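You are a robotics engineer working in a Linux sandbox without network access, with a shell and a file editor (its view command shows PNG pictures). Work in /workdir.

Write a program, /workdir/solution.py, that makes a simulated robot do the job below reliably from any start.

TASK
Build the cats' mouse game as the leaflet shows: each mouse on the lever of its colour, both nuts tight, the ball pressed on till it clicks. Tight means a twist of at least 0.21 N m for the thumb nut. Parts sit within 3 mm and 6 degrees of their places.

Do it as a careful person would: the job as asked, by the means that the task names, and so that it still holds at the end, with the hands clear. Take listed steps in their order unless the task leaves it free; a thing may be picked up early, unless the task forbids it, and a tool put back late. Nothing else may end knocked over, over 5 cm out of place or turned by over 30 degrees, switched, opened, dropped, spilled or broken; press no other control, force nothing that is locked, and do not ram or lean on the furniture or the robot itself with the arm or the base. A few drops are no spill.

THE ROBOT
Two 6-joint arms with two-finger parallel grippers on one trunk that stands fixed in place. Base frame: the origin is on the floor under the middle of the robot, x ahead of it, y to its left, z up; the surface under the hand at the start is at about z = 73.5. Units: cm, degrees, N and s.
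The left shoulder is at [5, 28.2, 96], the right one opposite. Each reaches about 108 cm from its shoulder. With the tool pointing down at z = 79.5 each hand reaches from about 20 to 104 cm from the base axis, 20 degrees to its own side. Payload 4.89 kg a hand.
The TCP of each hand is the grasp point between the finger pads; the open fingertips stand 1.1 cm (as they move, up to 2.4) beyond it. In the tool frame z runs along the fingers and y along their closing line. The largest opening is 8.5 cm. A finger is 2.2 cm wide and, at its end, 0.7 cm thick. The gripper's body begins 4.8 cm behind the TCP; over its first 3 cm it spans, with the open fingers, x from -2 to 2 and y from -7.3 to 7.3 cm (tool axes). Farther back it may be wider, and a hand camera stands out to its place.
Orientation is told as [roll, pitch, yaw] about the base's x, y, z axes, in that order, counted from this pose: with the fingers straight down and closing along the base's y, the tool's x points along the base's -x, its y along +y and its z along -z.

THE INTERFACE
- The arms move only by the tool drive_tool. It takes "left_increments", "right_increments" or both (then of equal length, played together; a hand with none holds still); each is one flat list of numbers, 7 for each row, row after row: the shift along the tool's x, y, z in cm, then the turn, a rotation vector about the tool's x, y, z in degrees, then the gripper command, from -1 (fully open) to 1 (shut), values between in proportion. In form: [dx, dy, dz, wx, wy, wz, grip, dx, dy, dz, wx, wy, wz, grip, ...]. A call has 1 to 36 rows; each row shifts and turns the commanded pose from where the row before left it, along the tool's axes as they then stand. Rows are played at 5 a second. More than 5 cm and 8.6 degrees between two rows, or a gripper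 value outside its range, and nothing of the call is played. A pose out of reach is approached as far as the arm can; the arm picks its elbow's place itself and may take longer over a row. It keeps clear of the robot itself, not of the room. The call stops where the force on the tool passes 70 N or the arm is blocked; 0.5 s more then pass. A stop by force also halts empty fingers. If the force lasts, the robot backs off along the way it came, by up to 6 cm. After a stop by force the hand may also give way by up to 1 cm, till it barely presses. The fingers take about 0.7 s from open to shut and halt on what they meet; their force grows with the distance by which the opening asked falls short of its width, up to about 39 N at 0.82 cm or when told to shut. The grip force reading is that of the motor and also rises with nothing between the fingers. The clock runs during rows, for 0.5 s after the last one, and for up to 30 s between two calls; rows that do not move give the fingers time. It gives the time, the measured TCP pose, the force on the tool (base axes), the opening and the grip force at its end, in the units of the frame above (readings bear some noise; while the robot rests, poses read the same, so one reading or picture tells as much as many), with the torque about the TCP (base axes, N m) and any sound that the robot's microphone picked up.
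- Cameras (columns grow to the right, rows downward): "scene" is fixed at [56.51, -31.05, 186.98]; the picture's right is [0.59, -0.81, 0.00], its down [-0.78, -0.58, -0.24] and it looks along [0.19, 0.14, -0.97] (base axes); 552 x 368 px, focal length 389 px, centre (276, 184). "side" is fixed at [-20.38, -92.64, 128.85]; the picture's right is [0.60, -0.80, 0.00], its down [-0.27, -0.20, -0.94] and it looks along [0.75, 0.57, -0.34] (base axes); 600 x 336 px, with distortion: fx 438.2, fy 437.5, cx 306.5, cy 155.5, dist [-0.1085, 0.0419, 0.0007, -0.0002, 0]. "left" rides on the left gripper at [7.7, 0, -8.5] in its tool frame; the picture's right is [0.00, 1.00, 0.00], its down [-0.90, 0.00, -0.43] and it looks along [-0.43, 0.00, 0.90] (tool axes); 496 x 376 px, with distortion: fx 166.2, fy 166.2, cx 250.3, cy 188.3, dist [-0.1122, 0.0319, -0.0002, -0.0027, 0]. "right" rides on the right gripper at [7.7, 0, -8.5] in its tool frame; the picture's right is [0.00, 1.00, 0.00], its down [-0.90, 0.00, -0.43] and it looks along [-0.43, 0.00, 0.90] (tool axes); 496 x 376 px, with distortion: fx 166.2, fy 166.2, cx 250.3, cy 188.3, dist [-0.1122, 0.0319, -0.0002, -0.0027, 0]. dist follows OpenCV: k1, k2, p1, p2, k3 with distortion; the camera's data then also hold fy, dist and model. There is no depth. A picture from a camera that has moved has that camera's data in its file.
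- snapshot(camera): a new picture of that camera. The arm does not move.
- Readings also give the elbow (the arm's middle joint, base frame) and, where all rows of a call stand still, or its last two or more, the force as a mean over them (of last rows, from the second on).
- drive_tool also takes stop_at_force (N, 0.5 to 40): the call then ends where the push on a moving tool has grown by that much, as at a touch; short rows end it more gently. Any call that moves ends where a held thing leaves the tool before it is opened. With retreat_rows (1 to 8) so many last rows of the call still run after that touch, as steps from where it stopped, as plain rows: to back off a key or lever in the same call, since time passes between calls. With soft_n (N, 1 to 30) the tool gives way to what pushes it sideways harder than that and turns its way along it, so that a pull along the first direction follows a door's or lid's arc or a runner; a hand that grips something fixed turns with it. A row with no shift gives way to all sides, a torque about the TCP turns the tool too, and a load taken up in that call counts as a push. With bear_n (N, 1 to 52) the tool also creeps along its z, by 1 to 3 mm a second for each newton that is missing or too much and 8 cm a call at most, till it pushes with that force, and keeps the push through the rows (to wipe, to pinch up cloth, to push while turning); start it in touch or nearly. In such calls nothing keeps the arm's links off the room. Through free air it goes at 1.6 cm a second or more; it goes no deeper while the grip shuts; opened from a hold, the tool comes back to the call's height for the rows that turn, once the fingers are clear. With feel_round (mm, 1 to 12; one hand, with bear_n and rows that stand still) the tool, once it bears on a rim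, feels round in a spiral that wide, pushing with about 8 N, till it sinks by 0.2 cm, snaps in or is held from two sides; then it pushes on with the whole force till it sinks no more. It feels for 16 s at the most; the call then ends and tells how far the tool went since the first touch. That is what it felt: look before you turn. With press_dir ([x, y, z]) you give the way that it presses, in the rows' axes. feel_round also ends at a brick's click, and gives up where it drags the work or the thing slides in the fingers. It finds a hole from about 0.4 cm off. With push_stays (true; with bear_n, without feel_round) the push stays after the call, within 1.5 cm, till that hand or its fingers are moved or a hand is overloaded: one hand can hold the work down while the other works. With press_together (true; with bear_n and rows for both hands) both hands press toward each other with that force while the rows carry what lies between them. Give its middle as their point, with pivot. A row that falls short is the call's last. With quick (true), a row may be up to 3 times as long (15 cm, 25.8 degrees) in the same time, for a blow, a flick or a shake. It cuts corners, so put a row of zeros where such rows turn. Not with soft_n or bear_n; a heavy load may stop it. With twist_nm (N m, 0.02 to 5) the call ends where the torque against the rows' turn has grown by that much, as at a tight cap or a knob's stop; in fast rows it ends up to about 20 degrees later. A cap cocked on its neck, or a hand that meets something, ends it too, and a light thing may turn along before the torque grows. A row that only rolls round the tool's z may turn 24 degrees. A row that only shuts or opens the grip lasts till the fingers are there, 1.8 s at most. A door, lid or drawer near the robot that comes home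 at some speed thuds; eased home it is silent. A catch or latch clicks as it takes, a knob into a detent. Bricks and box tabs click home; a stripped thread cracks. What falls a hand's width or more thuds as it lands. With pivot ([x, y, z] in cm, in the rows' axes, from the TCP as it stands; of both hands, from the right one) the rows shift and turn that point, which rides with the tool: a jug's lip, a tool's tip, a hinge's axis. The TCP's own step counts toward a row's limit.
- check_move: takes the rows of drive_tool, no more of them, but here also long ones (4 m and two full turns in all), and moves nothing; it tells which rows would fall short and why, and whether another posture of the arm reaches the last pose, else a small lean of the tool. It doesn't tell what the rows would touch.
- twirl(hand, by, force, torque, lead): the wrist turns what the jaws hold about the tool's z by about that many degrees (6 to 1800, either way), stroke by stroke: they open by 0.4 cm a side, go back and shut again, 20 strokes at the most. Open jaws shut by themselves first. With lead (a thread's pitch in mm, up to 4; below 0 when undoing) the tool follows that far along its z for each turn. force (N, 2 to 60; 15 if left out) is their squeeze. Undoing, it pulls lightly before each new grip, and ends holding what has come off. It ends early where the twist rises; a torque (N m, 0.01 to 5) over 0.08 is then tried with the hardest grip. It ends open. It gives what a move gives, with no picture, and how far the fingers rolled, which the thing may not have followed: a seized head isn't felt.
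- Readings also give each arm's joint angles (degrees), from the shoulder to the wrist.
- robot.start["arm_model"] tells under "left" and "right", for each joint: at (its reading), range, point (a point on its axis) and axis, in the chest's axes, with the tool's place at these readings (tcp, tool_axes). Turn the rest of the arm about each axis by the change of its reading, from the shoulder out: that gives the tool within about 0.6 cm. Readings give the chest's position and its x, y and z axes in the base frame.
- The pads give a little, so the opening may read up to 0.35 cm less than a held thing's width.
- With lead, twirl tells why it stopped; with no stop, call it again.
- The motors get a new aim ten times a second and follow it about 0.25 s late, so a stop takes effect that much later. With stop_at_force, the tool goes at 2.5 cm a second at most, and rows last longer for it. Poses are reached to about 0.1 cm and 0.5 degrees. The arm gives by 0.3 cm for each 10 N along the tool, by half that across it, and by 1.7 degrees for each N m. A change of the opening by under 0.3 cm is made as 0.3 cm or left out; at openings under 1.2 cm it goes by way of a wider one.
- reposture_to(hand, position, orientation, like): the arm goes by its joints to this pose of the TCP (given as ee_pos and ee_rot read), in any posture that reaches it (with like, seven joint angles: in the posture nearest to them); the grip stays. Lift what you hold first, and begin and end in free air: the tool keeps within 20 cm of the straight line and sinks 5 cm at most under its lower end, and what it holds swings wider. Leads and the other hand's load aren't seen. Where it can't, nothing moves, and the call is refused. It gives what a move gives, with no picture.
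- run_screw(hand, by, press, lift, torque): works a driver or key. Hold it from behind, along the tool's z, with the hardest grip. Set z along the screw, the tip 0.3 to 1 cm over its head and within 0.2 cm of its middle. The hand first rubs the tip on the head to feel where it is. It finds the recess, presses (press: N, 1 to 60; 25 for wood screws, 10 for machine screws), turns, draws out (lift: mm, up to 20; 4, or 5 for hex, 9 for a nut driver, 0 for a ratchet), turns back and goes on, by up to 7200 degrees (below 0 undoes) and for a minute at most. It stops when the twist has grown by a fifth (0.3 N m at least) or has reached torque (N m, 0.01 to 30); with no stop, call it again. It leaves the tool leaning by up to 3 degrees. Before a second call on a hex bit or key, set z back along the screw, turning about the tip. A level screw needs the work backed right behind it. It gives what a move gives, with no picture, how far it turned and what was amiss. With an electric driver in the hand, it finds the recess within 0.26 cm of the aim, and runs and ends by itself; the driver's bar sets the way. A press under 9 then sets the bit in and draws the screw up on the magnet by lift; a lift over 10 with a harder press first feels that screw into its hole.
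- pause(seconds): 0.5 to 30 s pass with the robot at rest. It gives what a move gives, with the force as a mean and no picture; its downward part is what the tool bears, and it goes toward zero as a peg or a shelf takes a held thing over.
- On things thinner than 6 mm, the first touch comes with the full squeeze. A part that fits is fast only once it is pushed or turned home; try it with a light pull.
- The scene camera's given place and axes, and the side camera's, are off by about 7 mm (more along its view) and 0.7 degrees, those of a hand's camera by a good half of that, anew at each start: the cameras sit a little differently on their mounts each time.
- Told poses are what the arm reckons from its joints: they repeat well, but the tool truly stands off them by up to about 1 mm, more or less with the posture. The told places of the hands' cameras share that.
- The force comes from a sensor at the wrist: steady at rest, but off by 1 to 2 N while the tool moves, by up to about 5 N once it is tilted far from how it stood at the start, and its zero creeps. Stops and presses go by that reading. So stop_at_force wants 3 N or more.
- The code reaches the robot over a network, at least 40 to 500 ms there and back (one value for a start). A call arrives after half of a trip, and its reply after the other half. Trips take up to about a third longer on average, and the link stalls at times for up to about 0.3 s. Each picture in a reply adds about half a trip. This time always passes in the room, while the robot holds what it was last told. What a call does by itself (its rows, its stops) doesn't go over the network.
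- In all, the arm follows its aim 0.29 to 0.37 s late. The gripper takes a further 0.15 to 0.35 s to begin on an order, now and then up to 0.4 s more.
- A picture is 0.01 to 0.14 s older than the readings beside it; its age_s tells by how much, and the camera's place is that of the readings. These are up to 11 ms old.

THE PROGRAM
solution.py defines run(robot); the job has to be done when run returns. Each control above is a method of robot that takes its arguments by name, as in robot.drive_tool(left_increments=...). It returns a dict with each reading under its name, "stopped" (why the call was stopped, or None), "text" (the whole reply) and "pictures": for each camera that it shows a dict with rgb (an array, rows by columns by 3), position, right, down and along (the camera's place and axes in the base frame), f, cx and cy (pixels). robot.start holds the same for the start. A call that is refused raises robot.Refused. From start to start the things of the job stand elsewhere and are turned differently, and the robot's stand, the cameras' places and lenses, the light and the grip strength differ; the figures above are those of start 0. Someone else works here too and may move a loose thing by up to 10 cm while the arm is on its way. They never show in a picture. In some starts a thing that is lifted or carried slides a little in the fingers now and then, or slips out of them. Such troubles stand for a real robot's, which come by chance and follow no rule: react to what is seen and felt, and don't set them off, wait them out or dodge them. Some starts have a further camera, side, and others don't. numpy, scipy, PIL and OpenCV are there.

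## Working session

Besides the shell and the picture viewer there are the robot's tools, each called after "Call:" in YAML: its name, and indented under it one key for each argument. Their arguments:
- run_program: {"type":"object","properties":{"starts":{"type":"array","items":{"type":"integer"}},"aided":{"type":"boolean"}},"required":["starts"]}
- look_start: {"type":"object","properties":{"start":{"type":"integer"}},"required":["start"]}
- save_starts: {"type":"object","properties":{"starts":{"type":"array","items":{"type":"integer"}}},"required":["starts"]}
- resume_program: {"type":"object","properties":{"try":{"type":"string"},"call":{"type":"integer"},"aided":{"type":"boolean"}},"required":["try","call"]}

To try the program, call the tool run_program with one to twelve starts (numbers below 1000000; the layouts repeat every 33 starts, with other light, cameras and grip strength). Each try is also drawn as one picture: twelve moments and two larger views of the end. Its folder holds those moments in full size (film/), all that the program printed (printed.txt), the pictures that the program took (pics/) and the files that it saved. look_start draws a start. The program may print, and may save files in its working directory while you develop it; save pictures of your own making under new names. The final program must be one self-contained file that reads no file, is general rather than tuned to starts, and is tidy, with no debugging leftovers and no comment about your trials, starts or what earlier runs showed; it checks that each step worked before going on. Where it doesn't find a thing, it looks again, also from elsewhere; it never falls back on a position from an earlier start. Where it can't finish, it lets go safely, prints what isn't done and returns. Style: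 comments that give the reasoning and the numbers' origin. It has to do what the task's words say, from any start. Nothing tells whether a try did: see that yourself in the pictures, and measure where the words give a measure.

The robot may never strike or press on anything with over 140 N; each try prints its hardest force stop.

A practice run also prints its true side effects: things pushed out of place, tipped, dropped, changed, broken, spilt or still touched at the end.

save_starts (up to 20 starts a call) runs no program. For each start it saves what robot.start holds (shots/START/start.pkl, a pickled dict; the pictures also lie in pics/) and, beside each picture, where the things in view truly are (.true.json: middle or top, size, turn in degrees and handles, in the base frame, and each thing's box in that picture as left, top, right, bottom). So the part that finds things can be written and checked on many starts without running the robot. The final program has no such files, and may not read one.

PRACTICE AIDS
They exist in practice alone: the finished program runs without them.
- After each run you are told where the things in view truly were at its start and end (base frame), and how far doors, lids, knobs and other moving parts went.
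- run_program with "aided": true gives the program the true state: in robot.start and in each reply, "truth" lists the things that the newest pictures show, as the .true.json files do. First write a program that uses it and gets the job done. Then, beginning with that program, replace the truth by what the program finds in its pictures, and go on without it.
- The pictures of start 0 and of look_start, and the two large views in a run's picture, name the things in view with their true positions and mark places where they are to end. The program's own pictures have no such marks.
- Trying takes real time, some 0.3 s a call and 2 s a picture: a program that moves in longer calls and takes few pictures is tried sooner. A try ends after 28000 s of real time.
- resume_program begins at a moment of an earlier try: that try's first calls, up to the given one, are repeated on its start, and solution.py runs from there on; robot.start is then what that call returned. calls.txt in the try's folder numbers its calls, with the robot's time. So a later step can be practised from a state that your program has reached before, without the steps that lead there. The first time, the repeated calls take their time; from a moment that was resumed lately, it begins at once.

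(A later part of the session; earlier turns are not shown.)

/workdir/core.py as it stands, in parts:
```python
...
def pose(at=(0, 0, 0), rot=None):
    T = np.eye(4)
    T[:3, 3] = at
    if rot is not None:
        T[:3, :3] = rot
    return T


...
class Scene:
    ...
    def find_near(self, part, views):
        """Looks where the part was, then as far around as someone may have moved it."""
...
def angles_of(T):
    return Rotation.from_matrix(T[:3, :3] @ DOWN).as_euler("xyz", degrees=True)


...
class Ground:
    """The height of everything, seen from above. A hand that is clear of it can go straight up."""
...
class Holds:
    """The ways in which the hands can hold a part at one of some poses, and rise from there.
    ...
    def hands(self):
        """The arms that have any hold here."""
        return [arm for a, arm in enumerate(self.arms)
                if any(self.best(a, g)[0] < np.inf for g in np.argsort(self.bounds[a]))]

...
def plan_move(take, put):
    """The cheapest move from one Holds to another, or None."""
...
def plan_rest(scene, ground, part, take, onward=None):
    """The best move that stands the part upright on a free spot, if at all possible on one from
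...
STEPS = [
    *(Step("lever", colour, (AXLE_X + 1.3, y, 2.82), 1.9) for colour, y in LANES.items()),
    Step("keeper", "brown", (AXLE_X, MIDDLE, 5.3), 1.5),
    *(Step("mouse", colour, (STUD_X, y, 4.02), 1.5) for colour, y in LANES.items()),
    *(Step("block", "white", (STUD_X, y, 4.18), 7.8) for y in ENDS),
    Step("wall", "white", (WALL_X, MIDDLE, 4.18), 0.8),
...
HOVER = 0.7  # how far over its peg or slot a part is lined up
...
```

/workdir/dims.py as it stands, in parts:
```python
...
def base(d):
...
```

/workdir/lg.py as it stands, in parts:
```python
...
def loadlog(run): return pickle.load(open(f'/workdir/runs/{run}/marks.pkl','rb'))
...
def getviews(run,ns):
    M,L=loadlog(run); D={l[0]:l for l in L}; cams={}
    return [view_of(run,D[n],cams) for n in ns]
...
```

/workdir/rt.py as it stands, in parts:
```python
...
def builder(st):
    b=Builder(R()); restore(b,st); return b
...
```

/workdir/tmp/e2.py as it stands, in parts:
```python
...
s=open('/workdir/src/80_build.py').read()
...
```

```bash
cd /workdir; cat src/80_build.py; cat rt.py lg.py exp/stress.py exp.sh build.sh
```

```text
# ----------------------------------------------------------------------------------------------
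# Building.
# ----------------------------------------------------------------------------------------------

HOVER = 0.7  # how far over its peg or slot a part is lined up
FIRM = 10  # N; more than feeling round bears with, so that never starts on a part that is sinking
PITCH = 1.25  # mm, as usual on a stud of 8 mm
TIGHT = 0.3  # N m: the task's 0.21, and room for the error of the wrist's reading


class Builder(Hands):
    def near_place(self):
        """Where the base has to be for a hand to come straight down on the studs and the wall."""
        T = pose((*self.scene.base.T[:2, 3], BOARD))
        far = np.array([pose((x, y, 10), DOWN)
                        for x, y in ((WALL_X, MIDDLE), (STUD_X, ENDS[0]), (STUD_X, ENDS[1]))])
        while np.min([arm.posture(T @ far)[0] for arm in self.arms], 0).max() > 0.977:
            T = shifted(T, -0.25 * X)
        return T

    def look_at_base(self):
        base, views = self.scene.base, []
        for _ in range(2):
            point = apply(base.T, (0, 2, 3))
            views.append(self.look_at(self.nearest(point), point, views, 24, base))
        if not self.scene.find_base_near(views):
            self.scene.find_again(self.survey())
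            raise Setback("the base was not where it had been")
        return views

    def fetch_base(self):
        """Clears the way and draws the base nearer, by one of its bearings."""
        scene, base, goal = self.scene, self.scene.base, self.near_place()
        way = base.T[0, 3] - goal[0, 3]
        if way < 1 and abs(heading(base.T)) < 10:
            return
        lane = Body(Shape().box((-12, 10 + way), (-19.5, 19.5), (-1, 3)), goal)
        for part in scene.bodies(base, *scene.built)[::-1]:
            if depth_in(apply(part.T, part.shape.cloud), lane).max() > 0:
                self.put_aside(part, (lane,))
        views = self.look_at_base()
        move = plan_move(Holds(self.arms, base.kind, [base.T], Ground(scene, base)),
                         Holds(self.arms, base.kind, [goal], Ground(scene, base, *scene.built)))
        if not move:
            raise Setback("the base is out of reach")
        self.take(base, move, views)
        stopped = move.arm.go(goal @ move.grip, step=0.8, stop_at_force=25)
        log("   drag", stopped, move.arm.read("ft_force"))  # DBG
        self.release(move.arm, move.release)
        self.look_at_base()
        if base.T[0, 3] - goal[0, 3] > 1.5:
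            raise Setback("the base did not come along")

    def see_with_game(self, views, *trials):
        """Fits the game and the trials to the same pictures, so that the arm's errors drop out."""
        scene = self.scene
        game = scene.fit_game(scene.base.T, (0.3, 0.3, 0.08, 0.2, 0.2, 1), views, (4, 2, 1, 0.6), trials)
        if game.support < 0.45:
            raise Setback("the base is not where it was")
        scene.move_base(game.T)
        return game

    def line_up(self, arm, step, spin):
        """Brings the part just over its seat, first seen from a little higher. Returns the tool
        pose at which it will be home."""
        scene, part, views = self.scene, self.held, []
        seat = scene.base.T @ pose(step.at) @ spin
        first = arm.within_reach(shifted(seat @ inv(part.T), (step.entry + HOVER + 1.5) * Z))
        if step.sort in ("nut", "ball"):  # these must hit best, so the peg is seen from two sides
            aside = -70 if angles_of(first)[2] > -35 else 70
            self.travel(arm, arm.within_reach(turned(first, aside * Z, seat[:3, 3])))
            views.append(arm.look())
        self.travel(arm, first)
        # A mouse's peg is on a lever, and that has some play.
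        levers = [p for p in scene.parts if step.sort == "mouse" and p.name == f"{step.colour} lever"]
        for _ in range(5):
            view, before = arm.look(), part.T
            held = self.in_hand(view)
            views = [*views, view] if part.T is before else [view]
            pegs = [Body(p.shape, p.T, (0.2, 0.2, 0.1, 0.5, 0.5, 1.5), part=p) for p in levers]
            base = self.see_with_game(views, held, *pegs)
            seat = base.T @ pose(step.at) @ spin
            for peg in pegs:
                seat[:2, 3] = apply(peg.T, (6.2, 0, 2))[:2]
            home, up = seat @ inv(held.T), (step.entry + HOVER) * base.T[:3, 2]
            log("   line up", (home[:3, 3] + up - view.true_tool[:3, 3]), rotvec(home[:3, :3] @ view.true_tool[:3, :3].T), "held", (held.T - part.T)[:3, 3], rotvec(held.T[:3, :3] @ part.T[:3, :3].T), "base", round(base.T[2, 3] - BOARD, 2), rotvec(base.T[:3, :3]), "sup", np.array([b.support for b in (base, held, *pegs)]))  # DBG
            if apart(held.T, inv(self.move.grip))[0] > 0.3 or apart(held.T, inv(self.move.grip))[1] > 3:
                if (Ground(scene).room(arm, home, self.move.release) < -0.1 or arm.posture(home)[0] > STRETCH
                        or step.sort == "nut" and angle(home[:3, 2], -Z) > 3):
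                    raise Setback(f"the {part.name} has slid too far in the fingers")
            ends = apply(held.T, part.shape.cloud)
            miss = np.abs(apply(shifted(home, up), ends) - apply(view.true_tool, ends)).max((0)) / (1, 1, 3)
            arm.go(shifted(home, up) @ inv(view.true_tool) @ arm.aim, step=1)
            self.check_hold(arm)
            if miss.max() < 0.25:
                break
        part.T = held.T
        return shifted(arm.aim, -up)

    def lower(self, arm, home):
        """Lowers the part till it touches. Where that is too soon, a firmer push gets it over a
        chamfer or past a rub; if it stays, it bears on a rim, and the hand feels round."""
        down = unit(home[:3, 3] - arm.aim[:3, 3])

        def left():
            return (home[:3, 3] - arm.tool[:3, 3]) @ down

        for _ in range(3):
            for force, pace in (TOUCH, 0.4), (FIRM, 0.2):
                arm.go(shifted(arm.aim, (left() + 0.4) * down), step=pace, stop_at_force=force)
                self.check_hold(arm)
                log("   lower", force, arm.tool[:3, 3] - home[:3, 3], "F", arm.read("ft_force"), "M", arm.read("moment"), bool(arm.reply["stopped"]), *extra(arm.reply)[1:])  # DBG
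                if left() < 0.35:
                    return
            arm.play([arm.aim] * 2, bear_n=8, feel_round=3, press_dir=list(down @ arm.aim[:3, :3]))
            self.check_hold(arm)
            log("   feel", arm.tool[:3, 3] - home[:3, 3], "F", arm.read("ft_force"), [x[:90] for x in extra(arm.reply)])  # DBG
            if left() < 0.35:
                return
        raise Setback(f"the {self.held.name} does not go in")

    def start_thread(self, arm, home):
        """Sets the nut on its stud and turns it with a light push. The thread takes it from up to
        0.15 off; then it stands 0.6 over its seat, else 1.1, and a spot beside is tried."""
        for offset in (0 * X, *0.17 * ring(6)):
            arm.go(shifted(home, offset + 1.6 * Z), shifted(home, offset + 1.5 * Z))
            arm.go(shifted(home, offset + 0.3 * Z), step=0.2, stop_at_force=TOUCH)
            touch = arm.tool[2, 3] - home[2, 3]  # DBG
            arm.go(turned(arm.aim, -150 * Z, arm.aim[:3, 3]), bear_n=5)
            self.check_hold(arm)
            log("   thread", offset, round(touch, 2), arm.tool[:3, 3] - home[:3, 3])  # DBG
            if arm.tool[2, 3] - home[2, 3] < 0.85:
                return
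            arm.go(shifted(arm.aim, 0.6 * Z))
        raise Setback("a nut does not take its thread")

    def tighten(self, arm, home):
        """Twirls the nut down, some six turns, till the twist is reached with it on the lid."""
        nut, grip = self.held, self.held.T
        self.release(arm, self.width + 0.8, 0)
        for _ in range(5):
            arm.go(pose(arm.aim[:3, 3], home[:3, :3]))
            seen = Body(nut.shape, pose(nut.T[:3, 3]), (0.2, 0.2, 0.3, 2, 2, 2), part=nut)
            base = self.see_with_game([arm.look()], seen)
            log("   nut", (inv(base.T) @ seen.T)[:3, 3], round(seen.support, 2), (seen.T - arm.tool @ grip)[:3, 3])  # DBG
            if seen.support < 0.55:
                break
            arm.go(shifted(arm.aim, (seen.T - arm.tool)[:3, 3] * (1, 1, 0)))
            arm.note(self.robot.twirl(hand=arm.name, by=1800, lead=PITCH, torque=TIGHT), arm.aim)
            log("   twirl", arm.tool[:3, 3] - home[:3, 3], angles_of(arm.tool), extra(arm.reply))  # DBG
            nut.T, stopped = arm.tool @ grip, arm.reply["stopped"] or ""
            arm.grip(self.width + 0.8)
            if "torque" in stopped:
                if arm.tool[2, 3] - home[2, 3] < 0.35:
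                    arm.go(pose(arm.aim[:3, 3], home[:3, :3]))
                    return
                # Tight too soon, so it sits askew: back off and let the thread take anew.
                arm.go(pose(arm.aim[:3, 3], turn(Z, -150) @ home[:3, :3]))
                arm.note(self.robot.twirl(hand=arm.name, by=-300, lead=-PITCH), arm.aim)
                arm.grip(self.width + 0.8)
        arm.go(shifted(arm.aim, RISE * Z), step=1.5)
        raise Setback("a nut did not get tight")

    def slip_on(self, arm, home):
        """Lowers the ball over its pin. The grip is too light to feel by, but where the pin misses,
        the ball tips or slides up in the fingers, and the camera sees that."""
        ball, before, arm.clicked = self.held, self.held.T, False
        arm.go(shifted(home, 0.2 * unit((arm.aim - home)[:3, 3])), step=0.15)
        self.in_hand(arm.look())
        slid, tipped = apart(before, ball.T)
        log("   slip on", slid, tipped, arm.tool[:3, 3] - home[:3, 3], arm.read("ft_force"))  # DBG
        if slid > 0.45 or tipped > 7:
            arm.go(shifted(arm.aim, 2 * Z), step=0.5)
            raise Setback("the ball missed its pin")

    def press_on(self, arm, seat):
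        """Presses on the ball's top with the shut fingertips, ever harder till it clicks."""
        arm.grip(0)
        top = pose(seat[:3, 3] + (2 + finger_reach(0)) * Z, turn(Z, angles_of(arm.aim)[2]) @ DOWN)
        arm.go(shifted(top, 1.6 * Z), step=1.5)
        touched = arm.go(shifted(top, -0.9 * Z), step=0.25, stop_at_force=TOUCH)
        for force in (10, 18, 26, 34, 42, 50, 52) if touched else ():  # push fits take 5 to 45 N
            arm.play([arm.aim] * 5, bear_n=force)
            log("   press", force, arm.tool[:3, 3] - top[:3, 3], arm.read("ft_force"), arm.reply.get("heard"))  # DBG
            if arm.clicked or arm.tool[2, 3] < top[2, 3] - 1:
                break
        arm.go(shifted(top, 3 * Z), step=1)
        arm.grip(OPEN)
        if not arm.clicked:
            raise Setback("the ball did not click")

    def prepare(self, part, step):
        """Returns the move that takes the part to its seat. Where none does so from where it is,
        as it leans, lies or is too far off, it is first stood on a better spot."""
        scene = self.scene
        for _ in range(5):
            views, take = self.holds_on(part)
            ground = Ground(scene, part)
            put = Holds(self.arms, part.kind, [scene.base.T @ pose(step.at)], ground,
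                        step.entry + HOVER, 3 if step.sort == "nut" else 56)
            move = plan_move(take, put) if part.flat and part.lean < 5 else None
            log("plan", part.name, part.centre, f"merit {part.merit:.2f} lean {part.lean:.0f} flat {part.flat}", move and round(move.cost, 1))  # DBG
            if move:
                return move, views
            move = plan_rest(scene, ground, part, take, put)
            if not move:
                raise Setback(f"there is no way to bring the {part.name} to its place")
            self.shift(part, move, views)
        raise Setback(f"the {part.name} does not come to stand upright")

    def build_next(self):
        scene = self.scene
        mark("step", self, step=STEPS[len(scene.built)])  # DBG
        for part in scene.parts:
            if part.astray:
                self.inspect(part)
                if scene.over_base(part.centre, 1):
                    self.put_aside(part)
                part.astray = False
        self.fetch_base()
        step = STEPS[len(scene.built)]
        loose = [p for p in scene.parts if p.name == f"{step.colour} {step.sort}" and p not in scene.built]
        part = min(loose, key=lambda p: 999 if p.T is None else
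                   np.linalg.norm(p.centre - apply(scene.base.T, step.at)) + 2 * p.lean)
        move, views = self.prepare(part, step)
        self.take(part, move, views)
        arm, spin = move.arm, inv(scene.base.T @ pose(step.at)) @ move.goal
        if step.sort == "nut":  # from this turn of the hand, the strokes keep its camera off the post
            spin = pose(rot=turn(Z, -angles_of(move.goal @ move.grip)[2])) @ spin
        mark("hover", self, step=step, arm=arm.name, spin=spin)  # DBG
        self.seat(arm, part, step, spin)

    def seat(self, arm, part, step, spin):
        home, place = self.line_up(arm, step, spin), pose(step.at) @ spin
        if step.sort == "nut":
            self.start_thread(arm, home)
            self.tighten(arm, home)
            arm.go(arm.within_reach(shifted(arm.aim, RISE * Z)), step=1.5)
        elif step.sort == "ball":
            self.slip_on(arm, home)
            self.release(arm, self.move.release)
            self.press_on(arm, self.scene.base.T @ place)
        else:
            self.lower(arm, home)
            # The light base goes along with the part where the hand has pushed it aside.
            aside = (arm.tool - home)[:3, 3] * (1, 1, 0)
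            self.scene.move_base(shifted(self.scene.base.T, 0.7 * aside))
            self.release(arm, self.move.release, max(RISE, step.entry + HOVER))
        self.check_seat(arm, part, place)

    def check_seat(self, arm, part, place):
        """Sees whether the part has stayed in its place; in doubt, also from two other sides."""
        scene, views = self.scene, [arm.look()]
        for allowed in 0.3, 0.42:
            body = Body(part.shape, scene.base.T @ place, (0.2, 0.2, 0.1, 1, 1, 1), part=part)
            base = self.see_with_game(views, body)
            seen, cloud = inv(base.T) @ body.T, part.shape.cloud
            off = np.linalg.norm(apply(seen, cloud) - apply(place, cloud), axis=1).max()
            log("   seated", (seen - place)[:3, 3], rotvec(seen[:3, :3] @ place[:3, :3].T), f"off {off:.2f} sup {body.support:.2f} {base.support:.2f} base", base.T[:3, 3], rotvec(base.T[:3, :3]))  # DBG
            if body.support > 0.5 and off < allowed:
                part.on_base = place if part.sort in SNUG else seen
                scene.built.append(part)
                scene.move_base(base.T)
                return
            while len(views) < 3:
                views.append(self.look_at(arm, part.centre, views, but=part))
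        raise Setback(f"the {part.name} does not sit in its place")

    def persist(self, action):
        """Does the action; after a setback the hand is emptied and the base is seen anew."""
        for arm in self.arms:
            arm.shunned = []
        for self.attempt in range(8):
            try:
                if self.held:
                    self.put_back()
                self.move = None
                if self.attempt and self.scene.base.T is not None:
                    self.look_at_base()
                return action()
            except (Setback, self.robot.Refused) as setback:
                print(f"Setback: {setback}.")
                log("SETBACK", setback)  # DBG
                if self.last and self.last not in (self.scene.base, *self.scene.built):
                    self.last.upset()
                self.last = None
                if self.move:
                    self.move.arm.shunned += [T @ self.move.grip for T in (self.move.start, self.move.goal)]
        raise Setback("there were too many setbacks")

    def finish(self):
        """Puts down what is still held, and takes both hands away from the game."""
        for action in (self.put_back,) * bool(self.held) + tuple(
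                partial(self.park, arm) for arm in self.arms):
            with suppress(Setback, self.robot.Refused):
                action()


def run(robot):
    builder = Builder(robot)
    built = builder.scene.built
    try:
        builder.persist(builder.first_look)
        mark("surveyed", builder)  # DBG
        while len(built) < len(STEPS):
            builder.persist(builder.build_next)
        print("The game is built.")
    except Setback as setback:
        print(f"Stopped, as {setback}. Not built in:",
              ", ".join(f"{step.colour} {step.sort}" for step in STEPS[len(built):]))
    builder.finish()
# offline: routes for the carries of a run
import sys,time
from lg import *
import pickle
class R:
    start=pickle.load(open('/workdir/shots/0/start.pkl','rb')); Refused=KeyError
def builder(st):
    b=Builder(R()); restore(b,st); return b
if __name__=='__main__':
  M,L=loadlog(sys.argv[1])
  im=np.full((2,900,1500,3),255,np.uint8); 
  for c,st in sorted(M.items()):
    if st['name']!='hover': continue
    b=builder(st); step=Step(*st['step']); arm=b.move.arm
    goal=arm.within_reach(shifted(b.scene.base.T@pose(step.at)@st['spin']@inv(b.held.T),(step.entry+HOVER+1.5)*Z))
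    t=time.time(); path=b.route(arm,goal); t=time.time()-t
    P=np.array([T[:3,3] for T in path])
    print(step.sort,arm.name[0],'%.2fs'%t,arm.aim[:3,3].round(),goal[:3,3].round(),'| x',P[:,0].round().astype(int),'h',(P[:,2]-BOARD).round().astype(int))
import pickle,sys
from core import *
np.set_printoptions(precision=2,suppress=True,linewidth=220)
def loadlog(run): return pickle.load(open(f'/workdir/runs/{run}/marks.pkl','rb'))
def view_of(run,entry,cams=None):
    n,_,k,e=entry; p=dict(e['picture']); p['rgb']=cv2.imread(f'/workdir/runs/{run}/views/{n}.png')[:,:,::-1].copy()
    a=e['state']['arms'][0 if k['camera']=='left' else 1]
    if cams is not None and k['camera'] in cams: c=cams[k['camera']]
    else:
        c=Camera(); c.error=a[2].copy(); c.woods=[a[3]]*9 if a[3] is not None else []
        if cams is not None: cams[k['camera']]=c
    pl=e['state'].get('places',[None,None])[0 if k['camera']=='left' else 1]
    c.places=[pl if pl is not None else (7.532,0.017,-8.17) if run.endswith('start14') and k['camera']=='right' else (7.68,0.01,-8.425)]
    v=View(p,c,e['opening']); v.n=n; v.hand=k['camera']; v.state=e['state']; v.truth=e.get('truth'); return v
def getviews(run,ns):
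    M,L=loadlog(run); D={l[0]:l for l in L}; cams={}
    return [view_of(run,D[n],cams) for n in ns]
def scene_of(st):
    S=Scene()
    for p,v in zip((S.base,*S.parts),st['parts']): p.T,p.held,p.on_base,p.flat,p.merit=v
    S.board.T=st['board']; return S
if __name__=='__main__':
    M,L=loadlog(sys.argv[1]); a,b=int(sys.argv[2]),int(sys.argv[3])
    for n,name,k,e in L:
        if a<=n<=b:
            if name=='snapshot': print(n,'snap',k['camera']); continue
            h=k.get('hand') or ('left' if 'left_increments' in k else 'right'); rows=np.reshape(k.get(h+'_increments',[0]*7),(-1,7))
            print(n,name[:5],h[0],len(rows),rows[:,:6].sum(0),{x:y for x,y in k.items() if 'incr' not in x},f"t{e['time']:.1f}",np.array(e[h+'_ee_pos']),np.array(e[h+'_ee_rot']),'w',e[h+'_width'],'F',np.array(e[h+'_ft_force']),(e['stopped'] or '')[:int(sys.argv[4]) if len(sys.argv)>4 else 0],e.get('sound',''))
RNG = np.random.default_rng()
_fly = Hands.fly
DROPS = {}
def fly(self, arm, goal):
    part = self.load(arm)
    if part and RNG.random() < CHANCE.get(part.sort, CHANCE[None]) / (1 + 2 * DROPS.get(part.name, 0)):
        DROPS[part.name] = DROPS.get(part.name, 0) + 1
        across = self.route(arm, goal)
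        path = [arm.aim]
        for T in (*line(arm.aim, across[0], 3.0), *across, *line(across[-1], goal, 3.0)): path += line(path[-1], T, 4.9)
        k = int((len(path) - 1) * RNG.random() ** 0.6) + 1
        arm.play(path[1:max(k - 20, 2)])
        piece = path[max(k - 20, 2):k + 3] or [arm.aim]
        rows = np.reshape(arm.rows(piece + piece[-1:] * 3), (-1, 7)); rows[-8:, 6] = 1 - 2 * min(self.width + 1.5, OPEN) / OPEN
        arm.note(self.robot.drive_tool(**{f"{arm.name}_increments": [float(v) for v in rows.ravel()]}), piece[-1])
        arm.grip(0)
        log("DROP", part.name, arm.tool[:3, 3], "on base", apply(inv(self.scene.base.T), arm.tool[:3, 3]), k, len(path))
        self.check_hold(arm)
    _fly(self, arm, goal)
Hands.fly = fly
#!/bin/bash
# exp.sh file : solution.py = core + experiment
cd /workdir && ./build.sh && cat core.py $1 > solution.py && python3 -m py_compile solution.py && wc -l solution.py
#!/bin/bash
cd /workdir; cat src/*.py > core.py
```

```bash
cd /workdir; cat src/30_vision.py src/40_find.py
```

```text
# ----------------------------------------------------------------------------------------------
# Vision: shapes are laid on the edges in the hand cameras' pictures.
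# ----------------------------------------------------------------------------------------------

# The camera in the tool frame, as the task gives it.
MOUNT = pose((7.7, 0, -8.5), turn(Y, -25.48) @ turn(Z, 90))


class Camera:
    """A hand's camera. places are its told places in the tool frame. It truly sits about 4 mm and
    0.4 degrees off the told mount; error holds that."""

    def __init__(self):
        self.error, self.places, self.woods = np.zeros(6), [], []

    @property
    def offset(self):
        return pose(self.error[:3], Rotation.from_rotvec(self.error[3:], True).as_matrix())


class View:
    """One picture of a hand camera, with the tool's pose and opening at that time."""

    def __init__(self, picture, camera, opening):
        self.camera, self.opening = camera, opening
        axes = np.array([picture["right"], picture["down"], picture["along"]], float).T
        told = pose(picture["position"], Rotation.from_matrix(axes).as_matrix())
        # The camera's told pose is less noisy than the tool's, so the tool's is taken from it.
        self.mount = pose(np.median(camera.places, axis=0), MOUNT[:3, :3])
        self.tool = told @ inv(self.mount)
        self.error = np.zeros(6)  # the arm's own error at this pose
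        self.focal = np.array([picture["f"], picture.get("fy", picture["f"])])
        self.centre = np.array([picture["cx"], picture["cy"]])
        self.dist = np.array(picture.get("dist", np.zeros(5)), float)
        self.rgb = np.asarray(picture["rgb"])
        self.size = np.array(self.rgb.shape[1::-1])
        # Brightness and two colour differences. Colour counts for more: shadows have none.
        mix = np.array([[0.33, 0.33, 0.33], [1.1, -1.1, 0], [0.4, 0.4, -0.8]], np.float32)
        self.tones = cv2.transform(self.rgb.astype(np.float32), mix)
        self.clear = np.ones(self.rgb.shape[:2], np.float32)  # where the hand is not in the way
        for corners in gripper(opening).corners:
            hull = cv2.convexHull(self.pixels(apply(inv(self.mount), corners)).astype(np.int32))
            cv2.fillConvexPoly(self.clear, hull, 0)
        self.clear = cv2.erode(self.clear, np.ones((9, 9)), borderValue=0)
        # Most of the work area is bare wood: it tells the exposure and the camera's colour cast.
        logs = cv2.transform(np.log(self.rgb.astype(np.float32) + 8),
                             np.array([[1, -1, 0], [0, 1, -1], [1 / 3] * 3], np.float32))
        spots = self.project(np.mgrid[66:101, -55:56, 74:75].reshape(3, -1).T)
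        spots = spots[sample(self.clear, spots) > 0.5]
        if len(spots) > 100 or not camera.woods:
            camera.woods.append(np.median(sample(logs, spots), axis=0))
        wood = camera.woods[-1]
        self.colours = logs - np.r_[np.median(camera.woods, axis=0)[:2], wood[2]].astype(np.float32)

    @property
    def true_tool(self):
        return shifted(turned(self.tool, self.error[3:], self.tool[:3, 3]), self.error[:3])

    @property
    def eye(self):
        return self.true_tool @ self.mount @ self.camera.offset

    def pixels(self, local):
        """Pixels of points given in the camera's frame."""
        k1, k2, p1, p2, k3 = self.dist
        flat = np.clip(local[..., :2] / np.maximum(local[..., 2:], 0.5), -3, 3)
        x, y = flat[..., 0], flat[..., 1]
        r2 = x * x + y * y
        gain = 1 + r2 * (k1 + r2 * (k2 + r2 * k3))
        bent = np.stack([x * gain + 2 * p1 * x * y + p2 * (r2 + 2 * x * x),
                         y * gain + p1 * (r2 + 2 * y * y) + 2 * p2 * x * y], -1)
        return bent * self.focal + self.centre

    def project(self, points):
        return self.pixels(apply(inv(self.eye), points))

    def rays(self, pixels):
        K = np.array([[self.focal[0], 0, self.centre[0]], [0, self.focal[1], self.centre[1]],
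                      [0, 0, 1]])
        flat = cv2.undistortPointsIter(np.reshape(pixels, (-1, 1, 2)).astype(float), K, self.dist,
                                       None, None, (3, 30, 1e-6)).reshape(-1, 2)
        return unit(np.c_[flat, np.ones(len(flat))]) @ self.eye[:3, :3].T

    def inside(self, pixels, margin=4):
        return np.all((pixels > margin) & (pixels < self.size - 1 - margin), axis=-1)


def sample(image, pixels):
    flat = np.asarray(pixels, np.float32).reshape(-1, 2)
    rows = np.pad(flat, ((0, -len(flat) % 256), (0, 0))).reshape(-1, 256, 2)
    if not len(rows):
        return np.zeros(pixels.shape[:-1] + image.shape[2:], np.float32)
    values = cv2.remap(image, rows, None, cv2.INTER_LINEAR, borderMode=cv2.BORDER_REPLICATE)
    return values.reshape(-1, *image.shape[2:])[:len(flat)].reshape(
        pixels.shape[:-1] + image.shape[2:])


def hidden(points, eye, shape, T, grow):
    """Which points the shape at pose T, grown by so much, hides from the eye."""
    points, eye = apply(inv(T), points), apply(inv(T), eye)
    sight = eye - points
    length = np.maximum(np.sum(sight * sight, 1), 1e-9)
    result = np.zeros(len(points), bool)
    for planes, middle, radius in shape.solids:
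        nearest = np.clip(np.sum((middle - points) * sight, 1) / length, 0, 1)
        miss = points + nearest[:, None] * sight - middle
        k = np.flatnonzero((np.sum(miss * miss, 1) < (radius + max(grow, 0)) ** 2) & ~result)
        if len(k):
            height = points[k] @ planes[:, :3].T + planes[:, 3] - grow
            rate = sight[k] @ planes[:, :3].T + 1e-12
            cut = -height / rate
            enter = np.maximum(np.where(rate < 0, cut, 0).max(1), 0)
            result[k] = enter < np.minimum(np.where(rate > 0, cut, 1).min(1), 1)
    return result


class Body:
    """A shape at a pose: in the base frame, or in the tool frame while `held`.

    slack is how far off the pose may be: along x, y, z (cm), then about them (degrees).
    """

    def __init__(self, shape, T, slack=(1, 1, 1, 10, 10, 10), held=False, part=None):
        self.shape, self.T, self.slack, self.held = shape, T, np.array(slack, float), held
        self.part = part  # the part that this is a trial of
        self.support, self.seen, self.doubt = 0.0, 0, self.slack

    def pose_in(self, view):
        return view.true_tool @ self.T if self.held else self.T


def outline(body, view, others):
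    """The body's edge points that the view can see: rows of point and tangent (in the body's
    frame), weight, and 1 or -1 where the body's colour ends on the tangent's one or other side."""
    T = body.pose_in(view)
    eye = view.eye[:3, 3]
    own_eye = apply(inv(T), eye)
    edges, skin = body.shape.edges, body.shape.skin
    sight = unit(own_eye - edges[:, :3])
    first, second = np.sum(edges[:, 6:9] * sight, 1), np.sum(edges[:, 9:12] * sight, 1)
    outward = np.sign(np.sum(np.cross(edges[:, 3:6], sight) * (edges[:, 6:9] + edges[:, 9:12]), 1))
    rim = np.minimum(first, second) < 0
    rows = np.c_[edges[:, :6], edges[:, 12], outward * rim * edges[:, 13]]
    # A face seen almost edge on merges with its neighbour, so its inner edge is left out.
    rows = rows[(np.maximum(first, second) > 0.02) & (rim | (np.minimum(first, second) > 0.12))
                & (edges[:, 12] > 0) & (np.abs(np.sum(edges[:, 3:6] * sight, 1)) < 0.96)]
    sight = unit(own_eye - skin[:, :3])
    grazing = (np.abs(np.sum(skin[:, 3:6] * sight, 1)) < 0.05) & (skin[:, 6] > 0)
    skin, sight = skin[grazing], sight[grazing]
    rows = np.r_[rows, np.c_[skin[:, :3], unit(np.cross(sight, skin[:, 3:6])), skin[:, 6:8]]]
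    points = apply(T, rows[:, :3])
    local = apply(inv(view.eye), points)
    keep = view.inside(view.pixels(local)) & (local[:, 2] > 2)
    rows, points = rows[keep], points[keep]
    covers = [(body.shape, T, -0.04), (gripper(view.opening), view.true_tool, 0.1)]
    covers += [(o.shape, o.pose_in(view), 0.05) for o in others if o is not body]
    for cover in covers:
        keep = ~hidden(points, eye, *cover)
        rows, points = rows[keep], points[keep]
    return rows


class Trace:
    """The edges that one view shows along the normals of one body's outline."""

    def __init__(self, body, view, rows, reach):
        self.body, self.view, self.rows = body, view, rows
        T = body.pose_in(view)
        points, tangents = apply(T, rows[:, :3]), rows[:, 3:6] @ T[:3, :3].T
        self.pixels = view.project(points)
        along = (view.project(points + 0.01 * tangents) - self.pixels) * 100
        # Points closer together than two pixels tell the same thing twice.
        self.weight = rows[:, 6] * np.minimum(np.linalg.norm(along, axis=1) * Shape.STEP / 2, 1)
        along = unit(along)
        self.normal = np.c_[-along[:, 1], along[:, 0]]
        offsets = np.arange(-reach - 1, reach + 1.01, 0.5)
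        line = self.pixels[:, None] + offsets[:, None] * self.normal[:, None]
        profile = sum(sample(view.tones, line + s * along[:, None]) for s in (-1.2, 0, 1.2)) / 3
        slope = np.linalg.norm(profile[:, 3:] - profile[:, :-3], axis=2) / 1.5
        left, mid, right = slope[:, :-2], slope[:, 1:-1], slope[:, 2:]
        peaks = np.where((mid > left) & (mid >= right), mid, 0)
        best = np.argsort(-peaks, axis=1)[:, :4]
        left, mid, right, peak = (np.take_along_axis(a, best, 1) for a in (left, mid, right, peaks))
        fine = 0.5 * (left - right) / np.minimum(left - 2 * mid + right, -1e-6)
        self.offsets = offsets[best] + 1.25 + 0.5 * np.clip(fine, -1, 1)
        # Grain alone gives slopes of 1 to 2 levels a pixel. Of two edges the stronger is likelier.
        self.strength = peak ** 4 / (peak ** 4 + 2.5 ** 4) * np.sqrt(peak / (peak[:, :1] + 1e-6))

    def residuals(self, blur):
        """How far each point is from its edge (px), its weight, and the derivative by the point."""
        points = apply(self.body.pose_in(self.view), self.rows[:, :3])
        moved = self.view.project(points[:, None] + np.r_[np.zeros((1, 3)), np.eye(3) * 1e-3])
        across = np.sum((moved - self.pixels[:, None]) * self.normal[:, None], 2)
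        gaps = self.offsets - across[:, :1]
        likely = self.strength * np.exp(-0.5 * (gaps / blur) ** 2)
        total = likely.sum(1) + 1e-12
        self.match = likely.max(1)
        return (np.sum(likely * gaps, 1) / total, self.weight * total / (total + 0.15), points,
                (across[:, 1:] - across[:, :1]) * 1e3)


# How far a told pose may be off from picture to picture, and a camera from its told mount.
ARM_SLACK = np.array([0.03, 0.03, 0.03, 0.06, 0.06, 0.06])
MOUNT_SLACK = np.array([0.35, 0.35, 0.7, 0.4, 0.4, 0.4])


def fit(bodies, views, others=(), blurs=(3, 1.5, 0.8), cameras=()):
    """Lays the bodies on the views' edges by robust least squares, from coarse to fine.

    `others` only hide things. The views' errors are fitted along, and those of `cameras`.
    Leaves in each body the share of its outline that met an edge and the doubt that remains.
    """
    unknowns = [*bodies, *views, *cameras]
    column = {id(u): np.arange(6) + 6 * k for k, u in enumerate(unknowns)}
    slack = np.concatenate([b.slack for b in bodies] + [ARM_SLACK] * len(views)
                           + [MOUNT_SLACK] * len(cameras))
    gone = np.concatenate([np.zeros(6 * len(bodies))] + [u.error for u in (*views, *cameras)])
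    scene = [*bodies, *(o for o in others if not any(o is b for b in bodies))]

    def motion(points, slope, about, axes=np.eye(3)):
        return np.c_[slope @ axes, np.radians(np.cross(points - about, slope)) @ axes]

    for blur in blurs:
        traces = [Trace(b, v, outline(b, v, scene), np.ceil(2 * blur + 1))
                  for b in bodies for v in views]
        traces = [t for t in traces if len(t.rows) > 3]
        for _ in range(4):
            normal, pull = np.diag(slack ** -2.0), -gone / slack ** 2
            for trace in traces:
                body, view = trace.body, trace.view
                gap, weight, points, slope = trace.residuals(blur)
                frame = view.true_tool[:3, :3] if body.held else np.eye(3)
                blocks = {id(body): motion(points, slope, body.pose_in(view)[:3, 3], frame)}
                if not body.held:
                    blocks[id(view)] = -motion(points, slope, view.true_tool[:3, 3])
                if id(view.camera) in column:
                    blocks[id(view.camera)] = -motion(points, slope, view.eye[:3, 3],
                                                      view.eye[:3, :3])
                k = np.concatenate([column[key] for key in blocks])
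                J = np.hstack(list(blocks.values()))
                weighted = J.T * weight / max(blur, 0.8) ** 2
                normal[np.ix_(k, k)] += weighted @ J
                pull[k] += weighted @ gap
            step = np.linalg.solve(normal, pull)
            gone += step
            for body in bodies:
                s = step[column[id(body)]]
                body.T = shifted(turned(body.T, s[3:], body.T[:3, 3]), s[:3])
            for thing in (*views, *cameras):
                thing.error = gone[column[id(thing)]]
    doubt = np.sqrt(np.diag(np.linalg.inv(normal)))
    for body in bodies:
        own = [t for t in traces if t.body is body]
        body.seen = sum(t.weight.sum() for t in own)
        body.support = sum(t.weight @ t.match for t in own) / max(body.seen, 1e-6)
        body.doubt = doubt[column[id(body)]]
    return traces
# ----------------------------------------------------------------------------------------------
# Finding things: a look from straight above proposes places, and the fit in space decides.
# ----------------------------------------------------------------------------------------------

CELL = 0.25  # of the pictures from above


def likeness(colours, name):
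    """1 for the named colour, falling to 0. Strong colours fade and deepen with the light."""
    wanted = np.array(COLOURS[name], np.float32)
    strength = np.linalg.norm(wanted[:2])
    off, way = colours - wanted, wanted[:2] / strength
    along = (off[..., 0] * way[0] + off[..., 1] * way[1]) / (0.04 + 0.35 * strength)
    across = (off[..., 0] * way[1] - off[..., 1] * way[0]) / (0.05 + 0.17 * strength)
    return np.exp(-0.5 * (along ** 2 + across ** 2 + (off[..., 2] / (0.25 + 0.5 * strength)) ** 2))


def grain(image, faint):
    """The edges of an image as vectors of twice their angle, so that either sign counts alike;
    of length 1 where they are much steeper than `faint`."""
    image = image.reshape(*image.shape[:2], -1)
    a, b = np.gradient(image, axis=(0, 1))
    aa, bb, ab = np.sum(a * a, 2), np.sum(b * b, 2), np.sum(a * b, 2)
    return np.dstack([aa - bb, 2 * ab]) / (aa + bb + faint ** 2)[..., None]


class Overhead:
    """Several views blended into one from above. Only what lies at the given height is sharp."""

    def __init__(self, views, low, high):
        self.views, self.low, self.layers = views, np.array(low, float), {}
        self.grid = np.moveaxis(np.mgrid[low[0]:high[0]:CELL, low[1]:high[1]:CELL, 0:1], 0, -1)[:, :, 0]

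    def layer(self, height):
        height = round(height * 2.5) / 2.5
        if height not in self.layers:
            points = (self.grid + height * Z).astype(np.float32)
            total, weights = np.zeros(points.shape, np.float32), np.full(points.shape[:2], 1e-6)
            for view in self.views:
                eye = view.eye[:3, 3]
                near = slice(*np.searchsorted(points[0, :, 1], (eye[1] - 40, eye[1] + 40)))
                pixels = view.project(points[:, near])
                sight = np.linalg.norm(points[:, near] - eye, axis=2)
                weight = sample(view.clear, pixels) * view.inside(pixels) * (30 / sight) ** 6
                total[:, near] += weight[..., None] * sample(view.colours, pixels)
                weights[:, near] += weight
            colours = (total / weights[..., None]).astype(np.float32)
            edges = grain(cv2.GaussianBlur(colours, (0, 0), 0.7) * np.float32((1.5, 1.5, 1)), 0.025)
            self.layers[height] = colours, cv2.GaussianBlur(edges, (0, 0), 0.8)
        return self.layers[height]


def stencil(shape, T):
    """A shape seen from above, around its origin: its area, the border outside that, its edges."""
    half = int(np.abs(apply(T, shape.cloud)[:, :2]).max() / CELL) + 7
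    area = np.zeros((2 * half + 1,) * 2, np.uint8)

    def fill(points, value):
        corners = np.round((apply(T, points)[:, 1::-1] / CELL + half) * 16).astype(np.int32)
        cv2.fillConvexPoly(area, cv2.convexHull(corners), value, cv2.LINE_AA, 4)

    for corners in shape.corners:
        fill(corners, 255)
    for at, radius, side in shape.holes:
        if side * T[2, 2] > 0.9:
            fill(at + radius * ring(16), 0)
    area = cv2.GaussianBlur(area.astype(np.float32) / 255, (0, 0), 0.7)
    inner = area ** 3
    border = cv2.dilate(area, np.ones((7, 7))) * (1 - area) ** 3
    edges = grain(area, 0.2)
    return inner / inner.sum(), border / border.sum(), edges / np.linalg.norm(edges, axis=2).sum()


def correlate(image, kernel):
    return cv2.filter2D(image, -1, kernel.astype(np.float32), borderType=cv2.BORDER_CONSTANT)


def proposals(part, overhead, floors):
    """Poses at which the view from above looks like such a part, the likeliest first."""
    kind, found = part.kind, []
    for rest, level in part.rests:
        turns = kind.yaws(rest, 5 if kind.long else 15)
        best = np.zeros(overhead.grid.shape[:2] + (3,), np.float32)
        tints = [likeness(overhead.layer(floor + level)[0], part.colour) for floor in floors]
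        for yaw in [0] if kind.round and abs(rest[2, 2]) > 0.99 else turns:
            inner, border, edges = stencil(kind.shape, pose(rot=turn(Z, yaw)) @ rest)
            for floor, tint in zip(floors, tints):
                seen = overhead.layer(floor + level)[1]
                sharp = sum(correlate(seen[..., k], edges[..., k]) for k in (0, 1))
                score = np.maximum(sharp + 0.1, 0) * np.maximum(
                    correlate(tint, inner - 0.5 * border), 0)
                better = score > best[..., 0]
                best[better, 0], best[better, 1], best[better, 2] = score[better], yaw, floor
        score = best[..., 0]
        for i, j in np.argwhere((score == cv2.dilate(score, np.ones((9, 9)))) & (score > 0.01)):
            _, yaw, floor = best[i, j]
            # The outlines of a lever and of the base hardly tell one end from the other.
            for flip in (0, 180) if kind.long and len(kind.same) == 1 else (0,):
                found.append((score[i, j],
                              pose(overhead.grid[i, j] + floor * Z, turn(Z, yaw + flip)) @ rest))
    return sorted(found, key=lambda entry: -entry[0])


def colour_share(body, colour, views, others):
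    """How much of the body's visible bulk has the colour."""
    points = body.shape.cloud[::len(body.shape.cloud) // 150 + 1]
    points = points + 0.25 * unit(points.mean(0) - points)
    shares = []
    for view in views:
        spots, eye = apply(body.pose_in(view), points), view.eye[:3, 3]
        for other in others:
            spots = spots[~hidden(spots, eye, other.shape, other.pose_in(view), 0)]
        pixels = view.project(spots)
        shares += [*likeness(sample(view.colours, pixels[sample(view.clear, pixels) > 0.5]), colour)]
    return np.mean(shares) if shares else 0.0


def best_views(views, point, count):
    """The nearest views that show the point."""
    showing = [v for v in views if sample(v.clear, v.project(point)) > 0.5]
    return sorted(showing, key=lambda v: np.linalg.norm(v.eye[:3, 3] - point))[:count]


def facing(mouse, views):
    """The pose of a fitted mouse, spun about its own axis so that its eyes and ears fit too."""
    spins = np.array([pose(rot=turn(Z, a)) for a in range(-180, 180)])
    score = np.zeros(len(spins))
    for view in views:
        T, eye = mouse.pose_in(view), view.eye[:3, 3]
        scale = view.focal[0] / np.linalg.norm(T[:3, 3] - eye)  # pixels to the cm
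        off = view.colours[..., :2] - COLOURS["ear"][:2]
        pink, dark = np.exp(-np.sum(off * off, 2) / 0.125), 0.5 - view.colours[..., 2] / 5
        # Each counts by how it stands out from a patch some times its size, against what a sure
        # find gives: where one is due in plain sight but is missing, that speaks against the spin.
        for marks, image, patch, sure in (EARS, pink, 1.6, 0.4), (EYES, dark, 0.8, 0.05):
            image = np.clip(255 * image, 0, 255).astype(np.uint8)
            around = cv2.medianBlur(image, int(patch * scale) // 2 * 2 + 1)
            points = np.vstack([apply(T @ S, marks) for S in spins])
            found = sample((image.astype(np.float32) - around) / 255 / sure, view.project(points))
            seen = ~(hidden(points, eye, mouse.shape, T, -0.05)
                     | hidden(points, eye, gripper(view.opening), view.true_tool, 0.1))
            score += np.reshape(seen * (np.clip(found, 0, 2) - 0.2), (len(spins), -1)).mean(1)
    mouse.score = gaussian_filter1d(score, 2, mode="wrap")  # DBG
    return mouse.T @ spins[np.argmax(gaussian_filter1d(score, 2, mode="wrap"))]


def pointing(ball, views, others):
    """The pose of a fitted ball, turned so that its collar fits too. The sphere fits at any turn,
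    so here only the collar's edges count; with too few of them, the pose stays."""
    collar, best = ball_shape(weight=0), (4.0, ball.T)
    for R in (LEVEL, *(S @ KINDS["ball"].rests[1][0][:3, :3] for S in SPINS)):
        body = Body(collar, pose(ball.T[:3, 3], R), (0.1, 0.1, 0.1, 4, 4, 5))
        fit([body], views, others, (2, 1))
        best = max(best, ((body.support - 0.45) * body.seen, body.T), key=lambda entry: entry[0])
    return best[1]
```

```bash
cd /workdir; cat tmp/t6.py; echo ------; cat tmp/t7.py; echo -----; cat s10.py; echo; grep -n "" runs/032_start1/log.txt | sed -n '1,400p' | grep -n -i -E "=====|SETBACK|DROP|plan " | tail -40 | cut -c1-200
```

```text
import sys; sys.path.insert(0,'/workdir')
from rt import *
M,L=loadlog('028_start5'); D={l[0]:l for l in L}
b=builder({**D[374][3]['state'],'arms':[(*v[:3],[v[3]]*9) for v in D[374][3]['state']['arms']]}); S=b.scene
part=[p for p in S.parts if p.name=='green mouse'][0]
print(apply(inv(S.base.T),apply(part.T,[(0,0,0),(0,0,4.5)])),part.flat,part.merit)
g=Ground(S,part)
for grips,name in ([((0,0,h),R[1],2.7) for h in (1.5,) for R in SPINS[:12]],'1.5'),([((0,0,h),R[1],2.7) for h in (.7,) for R in SPINS[:12]],'.7'),([((0,0,h),R[1],2.7) for h in (2.3,) for R in SPINS[:12]],'2.3'),([((0,0,h),R[1],2.4) for h in (2.9,) for R in SPINS[:12]],'2.9'):
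    k=Kind(part.shape,[LEVEL],[(LEVEL,2.2)],grips,(0,0.3,0.6,1.0),round_=True)
    H=Holds(b.arms,k,[part.T],g)
    best=[]
    for a,arm in enumerate(b.arms):
        for gi in np.flatnonzero(np.isfinite(H.bounds[a])):
            best.append([g.room(arm,H.tools[0,gi],2.7+sp,w) for sp,w in((.6,0),(.4,-.15),(0,-.15))])
    print(name,np.max(best,0))
------
# offline: handover plans, nudge plan
import sys; sys.path.insert(0,'/workdir')
from rt import *
M,L=loadlog('028_start0')
st=[s for c,s in sorted(M.items()) if s['name']=='step'][0]
b=builder(st); S=b.scene
for name,rest in (('red lever',lambda k:k.falls[0][0]),('white wall',lambda k:k.rests[1][0]),('brown keeper',lambda k:k.falls[0][0])):
    part=[p for p in S.parts if p.name==name][0]; part.upset()
    step=[s for s in STEPS if f'{s.colour} {s.sort}'==name][0]
    T0=part.T
    g=Ground(S,part)
    spots=free_spots(S,g,part,rest(part.kind))
    rng=np.random.default_rng(0)
    for k in range(5):
        poses,_=spots[rng.integers(len(spots))]
        part.T=poses[rng.integers(len(poses))]; part.flat=True
        t=time.time()
        take=Holds(b.arms,part.kind,[part.T],g)
        put=Holds(b.arms,part.kind,[S.base.T@pose(step.at)],g,step.entry+HOVER)
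        m=plan_rest(S,g,part,take,put)
        print(name,part.centre.round(),round(heading(part.T@pose(rot=turn(Z,90)))),'%.1fs'%(time.time()-t),[a.name for a in take.hands()],m and (m.arm.name,round(m.cost,1),angles_of(m.start@m.grip).round(),'meet',(m.goal@m.grip)[:3,3].round(),angles_of(m.goal@m.grip).round(), m.then and ((m.then.start@m.then.grip)[:3,3].round(),angles_of(m.then.start@m.then.grip).round(),'put',m.then.goal[:3,3].round(),angles_of(m.then.goal@m.then.grip).round())))
    part.T=T0
-----
from s9 import *
from ortho import stack
from dims import overlay
rows=[]
for run in sys.argv[1:]:
    V=sviews(run); S=Scene(); S.find_base(V[:14]); S.calibrate(V); S.find_parts(V)
    pickle.dump(([b.T for b in (S.board,S.base,*S.parts)],[(p.merit,p.flat) for p in S.parts],[v.error for v in V],V[0].camera.error,V[7].camera.error),open(f'tmp/sc_{run}.pkl','wb'))
    print(run,*check(S,int(run.split('start')[1])%33),flush=True)

39:39:[142] SETBACK the green lever is not in the fingers
41:41:[146] ===== step ('lever', 'green') t=323
43:43:[158] plan green lever [ 91.   -32.35  75.73] merit 0.82 lean 0 flat True 2.8
50:50:[173] ===== step ('lever', 'blue') t=384
52:52:[177] plan blue lever [ 91.02 -39.9   75.72] merit 0.90 lean 0 flat True 0.2
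59:59:[192] ===== step ('keeper', 'brown') t=420
61:61:[197] plan brown keeper [90.05 39.68 74.1 ] merit 0.80 lean 0 flat True 1.4
69:69:[213] ===== step ('mouse', 'red') t=468
71:71:[218] plan red mouse [ 63.26 -21.44  75.7 ] merit 0.74 lean 0 flat True 1.1
81:81:[239] ===== step ('mouse', 'yellow') t=524
83:83:[243] plan yellow mouse [62.89 27.23 74.84] merit 0.73 lean 92 flat True None
88:88:[257] plan yellow mouse [85.78 17.68 76.69] merit 0.83 lean 0 flat True 0.2
91:91:[266] DROP yellow mouse [83.17 -1.15 84.9 ] on base [ 4.4   7.03 10.47] 12 13
92:92:[266] SETBACK the yellow mouse is not in the fingers
94:94:[271] ===== step ('mouse', 'yellow') t=598
102:102:[298] plan yellow mouse [92.07 17.41 75.75] merit 0.90 lean 92 flat True None
107:107:[312] plan yellow mouse [92.09 17.7  75.75] merit 0.85 lean 92 flat True None
110:110:[321] DROP yellow mouse [91.23 17.6  83.68] on base [12.3  25.74  9.26] 4 8
111:111:[321] SETBACK the yellow mouse is not in the fingers
113:113:[326] ===== step ('mouse', 'yellow') t=728
115:115:[335] plan yellow mouse [91.71 17.61 75.74] merit 0.89 lean 92 flat True None
120:120:[349] plan yellow mouse [91.52 19.14 75.75] merit 0.89 lean 92 flat True None
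125:125:[363] plan yellow mouse [91.2  19.48 75.75] merit 0.83 lean 92 flat True None
130:130:[377] plan yellow mouse [87.98 19.03 75.75] merit 0.93 lean 92 flat True None
133:133:[385] SETBACK the yellow mouse is not in the fingers
135:135:[390] ===== step ('mouse', 'yellow') t=889
137:137:[403] plan yellow mouse [89.7  18.06 75.73] merit 0.94 lean 92 flat True None
138:138:[403] SETBACK there is no way to bring the yellow mouse to its place
140:140:[408] ===== step ('mouse', 'yellow') t=941
142:142:[413] plan yellow mouse [89.79 18.03 75.74] merit 0.87 lean 92 flat True None
143:143:[413] SETBACK there is no way to bring the yellow mouse to its place
145:145:[418] ===== step ('mouse', 'yellow') t=980
147:147:[423] plan yellow mouse [89.72 18.03 75.74] merit 0.94 lean 92 flat True None
148:148:[423] SETBACK there is no way to bring the yellow mouse to its place
150:150:[428] ===== step ('mouse', 'yellow') t=1020
152:152:[433] plan yellow mouse [89.73 18.06 75.72] merit 0.93 lean 92 flat True None
153:153:[433] SETBACK there is no way to bring the yellow mouse to its place
155:155:[438] ===== step ('mouse', 'yellow') t=1058
157:157:[443] plan yellow mouse [89.74 18.03 75.75] merit 0.96 lean 92 flat True None
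158:158:[443] SETBACK there is no way to bring the yellow mouse to its place
```

```bash
cd /workdir; cat > tmp/t8.py <<'E'
import sys; sys.path.insert(0,'/workdir')
from rt import *
M,L=loadlog('032_start1'); D={l[0]:l for l in L}
for c in (243,298,403,413):
    e=[l for l in L if l[0]<=c and l[1]=='snapshot'][-1]
    b=builder({**e[3]['state'],'arms':[(*v[:3],[v[3]]*9) for v in e[3]['state']['arms']]}); S=b.scene
    part=[p for p in S.parts if p.name=='yellow mouse'][0]
    V=getviews('032_start1',[l[0] for l in L if l[0]<=c and l[1]=='snapshot'][-2:])
    t=time.time(); S.find_near(part,V); print(c,part.centre,part.lean,part.merit,part.T[:3,2],'%.1fs'%(time.time()-t))
    step=[s for s in STEPS if s.sort=='mouse' and s.colour=='yellow'][0]
    for hop in range(4):
        g=Ground(S,part); t=time.time()
        take=Holds(b.arms,part.kind,[part.T],g)
        put=Holds(b.arms,part.kind,[S.base.T@pose(step.at)],g,step.entry+HOVER)
        m=plan_move(take,put) if part.lean<5 else None
        if m: print('   direct',m.arm.name,round(m.cost,1)); break
        m=plan_rest(S,g,part,take,put)
        print('  ','%.1fs'%(time.time()-t),[a.name for a in take.hands()],m and (m.arm.name,round(m.cost,1),angles_of(m.start@m.grip).round(),'->',m.goal[:3,3].round(),m.goal[:3,2].round(1),angles_of(m.goal@m.grip).round()))
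        if not m: break
        part.T=m.goal
E
python3 tmp/t8.py
```

```text
243 [62.88 27.22 74.86] 91.99824013870939 0.7335880018881386 [-0.99  0.1  -0.03] 0.3s
   1.7s ['left', 'right'] ('left', np.float64(4.2), array([ -0., -37.,  -6.]), '->', array([82., 42., 74.]), array([0., 0., 1.]), array([  0.,  55., -75.]))
   direct left 0.2
298 [92.07 17.41 75.75] 91.99696409779753 0.897910446539501 [ 1.   -0.   -0.03] 0.3s
   3.0s ['left'] ('left', np.float64(7.0), array([-0., -3., -0.]), '->', array([88., 18., 76.]), array([-0.5,  0.9, -0. ]), array([  0.,  -3., 120.]))
   1.1s ['left', 'right'] ('left', np.float64(4.1), array([ -0., -47., -60.]), '->', array([92., 22., 74.]), array([0., 0., 1.]), array([   0.,   45., -105.]))
   direct left 0.2
403 [89.7  18.06 75.75] 91.99375147650115 0.9390846721123705 [-0.49 -0.87 -0.03] 0.3s
   7.7s ['left'] ('left', np.float64(6.6), array([-0., -2., 61.]), '->', array([88., 20., 76.]), array([-0.5,  0.9, -0. ]), array([  0.,  -2., -60.]))
   0.9s ['left'] ('left', np.float64(4.0), array([ -0., -47., -60.]), '->', array([92., 22., 74.]), array([0., 0., 1.]), array([   0.,   45., -105.]))
   direct left 0.1
413 [89.79 18.03 75.76] 91.98281549377694 0.8665517590440854 [-0.47 -0.88 -0.03] 0.4s
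   7.3s ['left'] ('left', np.float64(6.6), array([-0., -2., 62.]), '->', array([88., 20., 76.]), array([-0.5,  0.9, -0. ]), array([  0.,  -2., -60.]))
   0.8s ['left'] ('left', np.float64(4.0), array([ -0., -47., -60.]), '->', array([92., 22., 74.]), array([0., 0., 1.]), array([   0.,   45., -105.]))
   direct left 0.2
```

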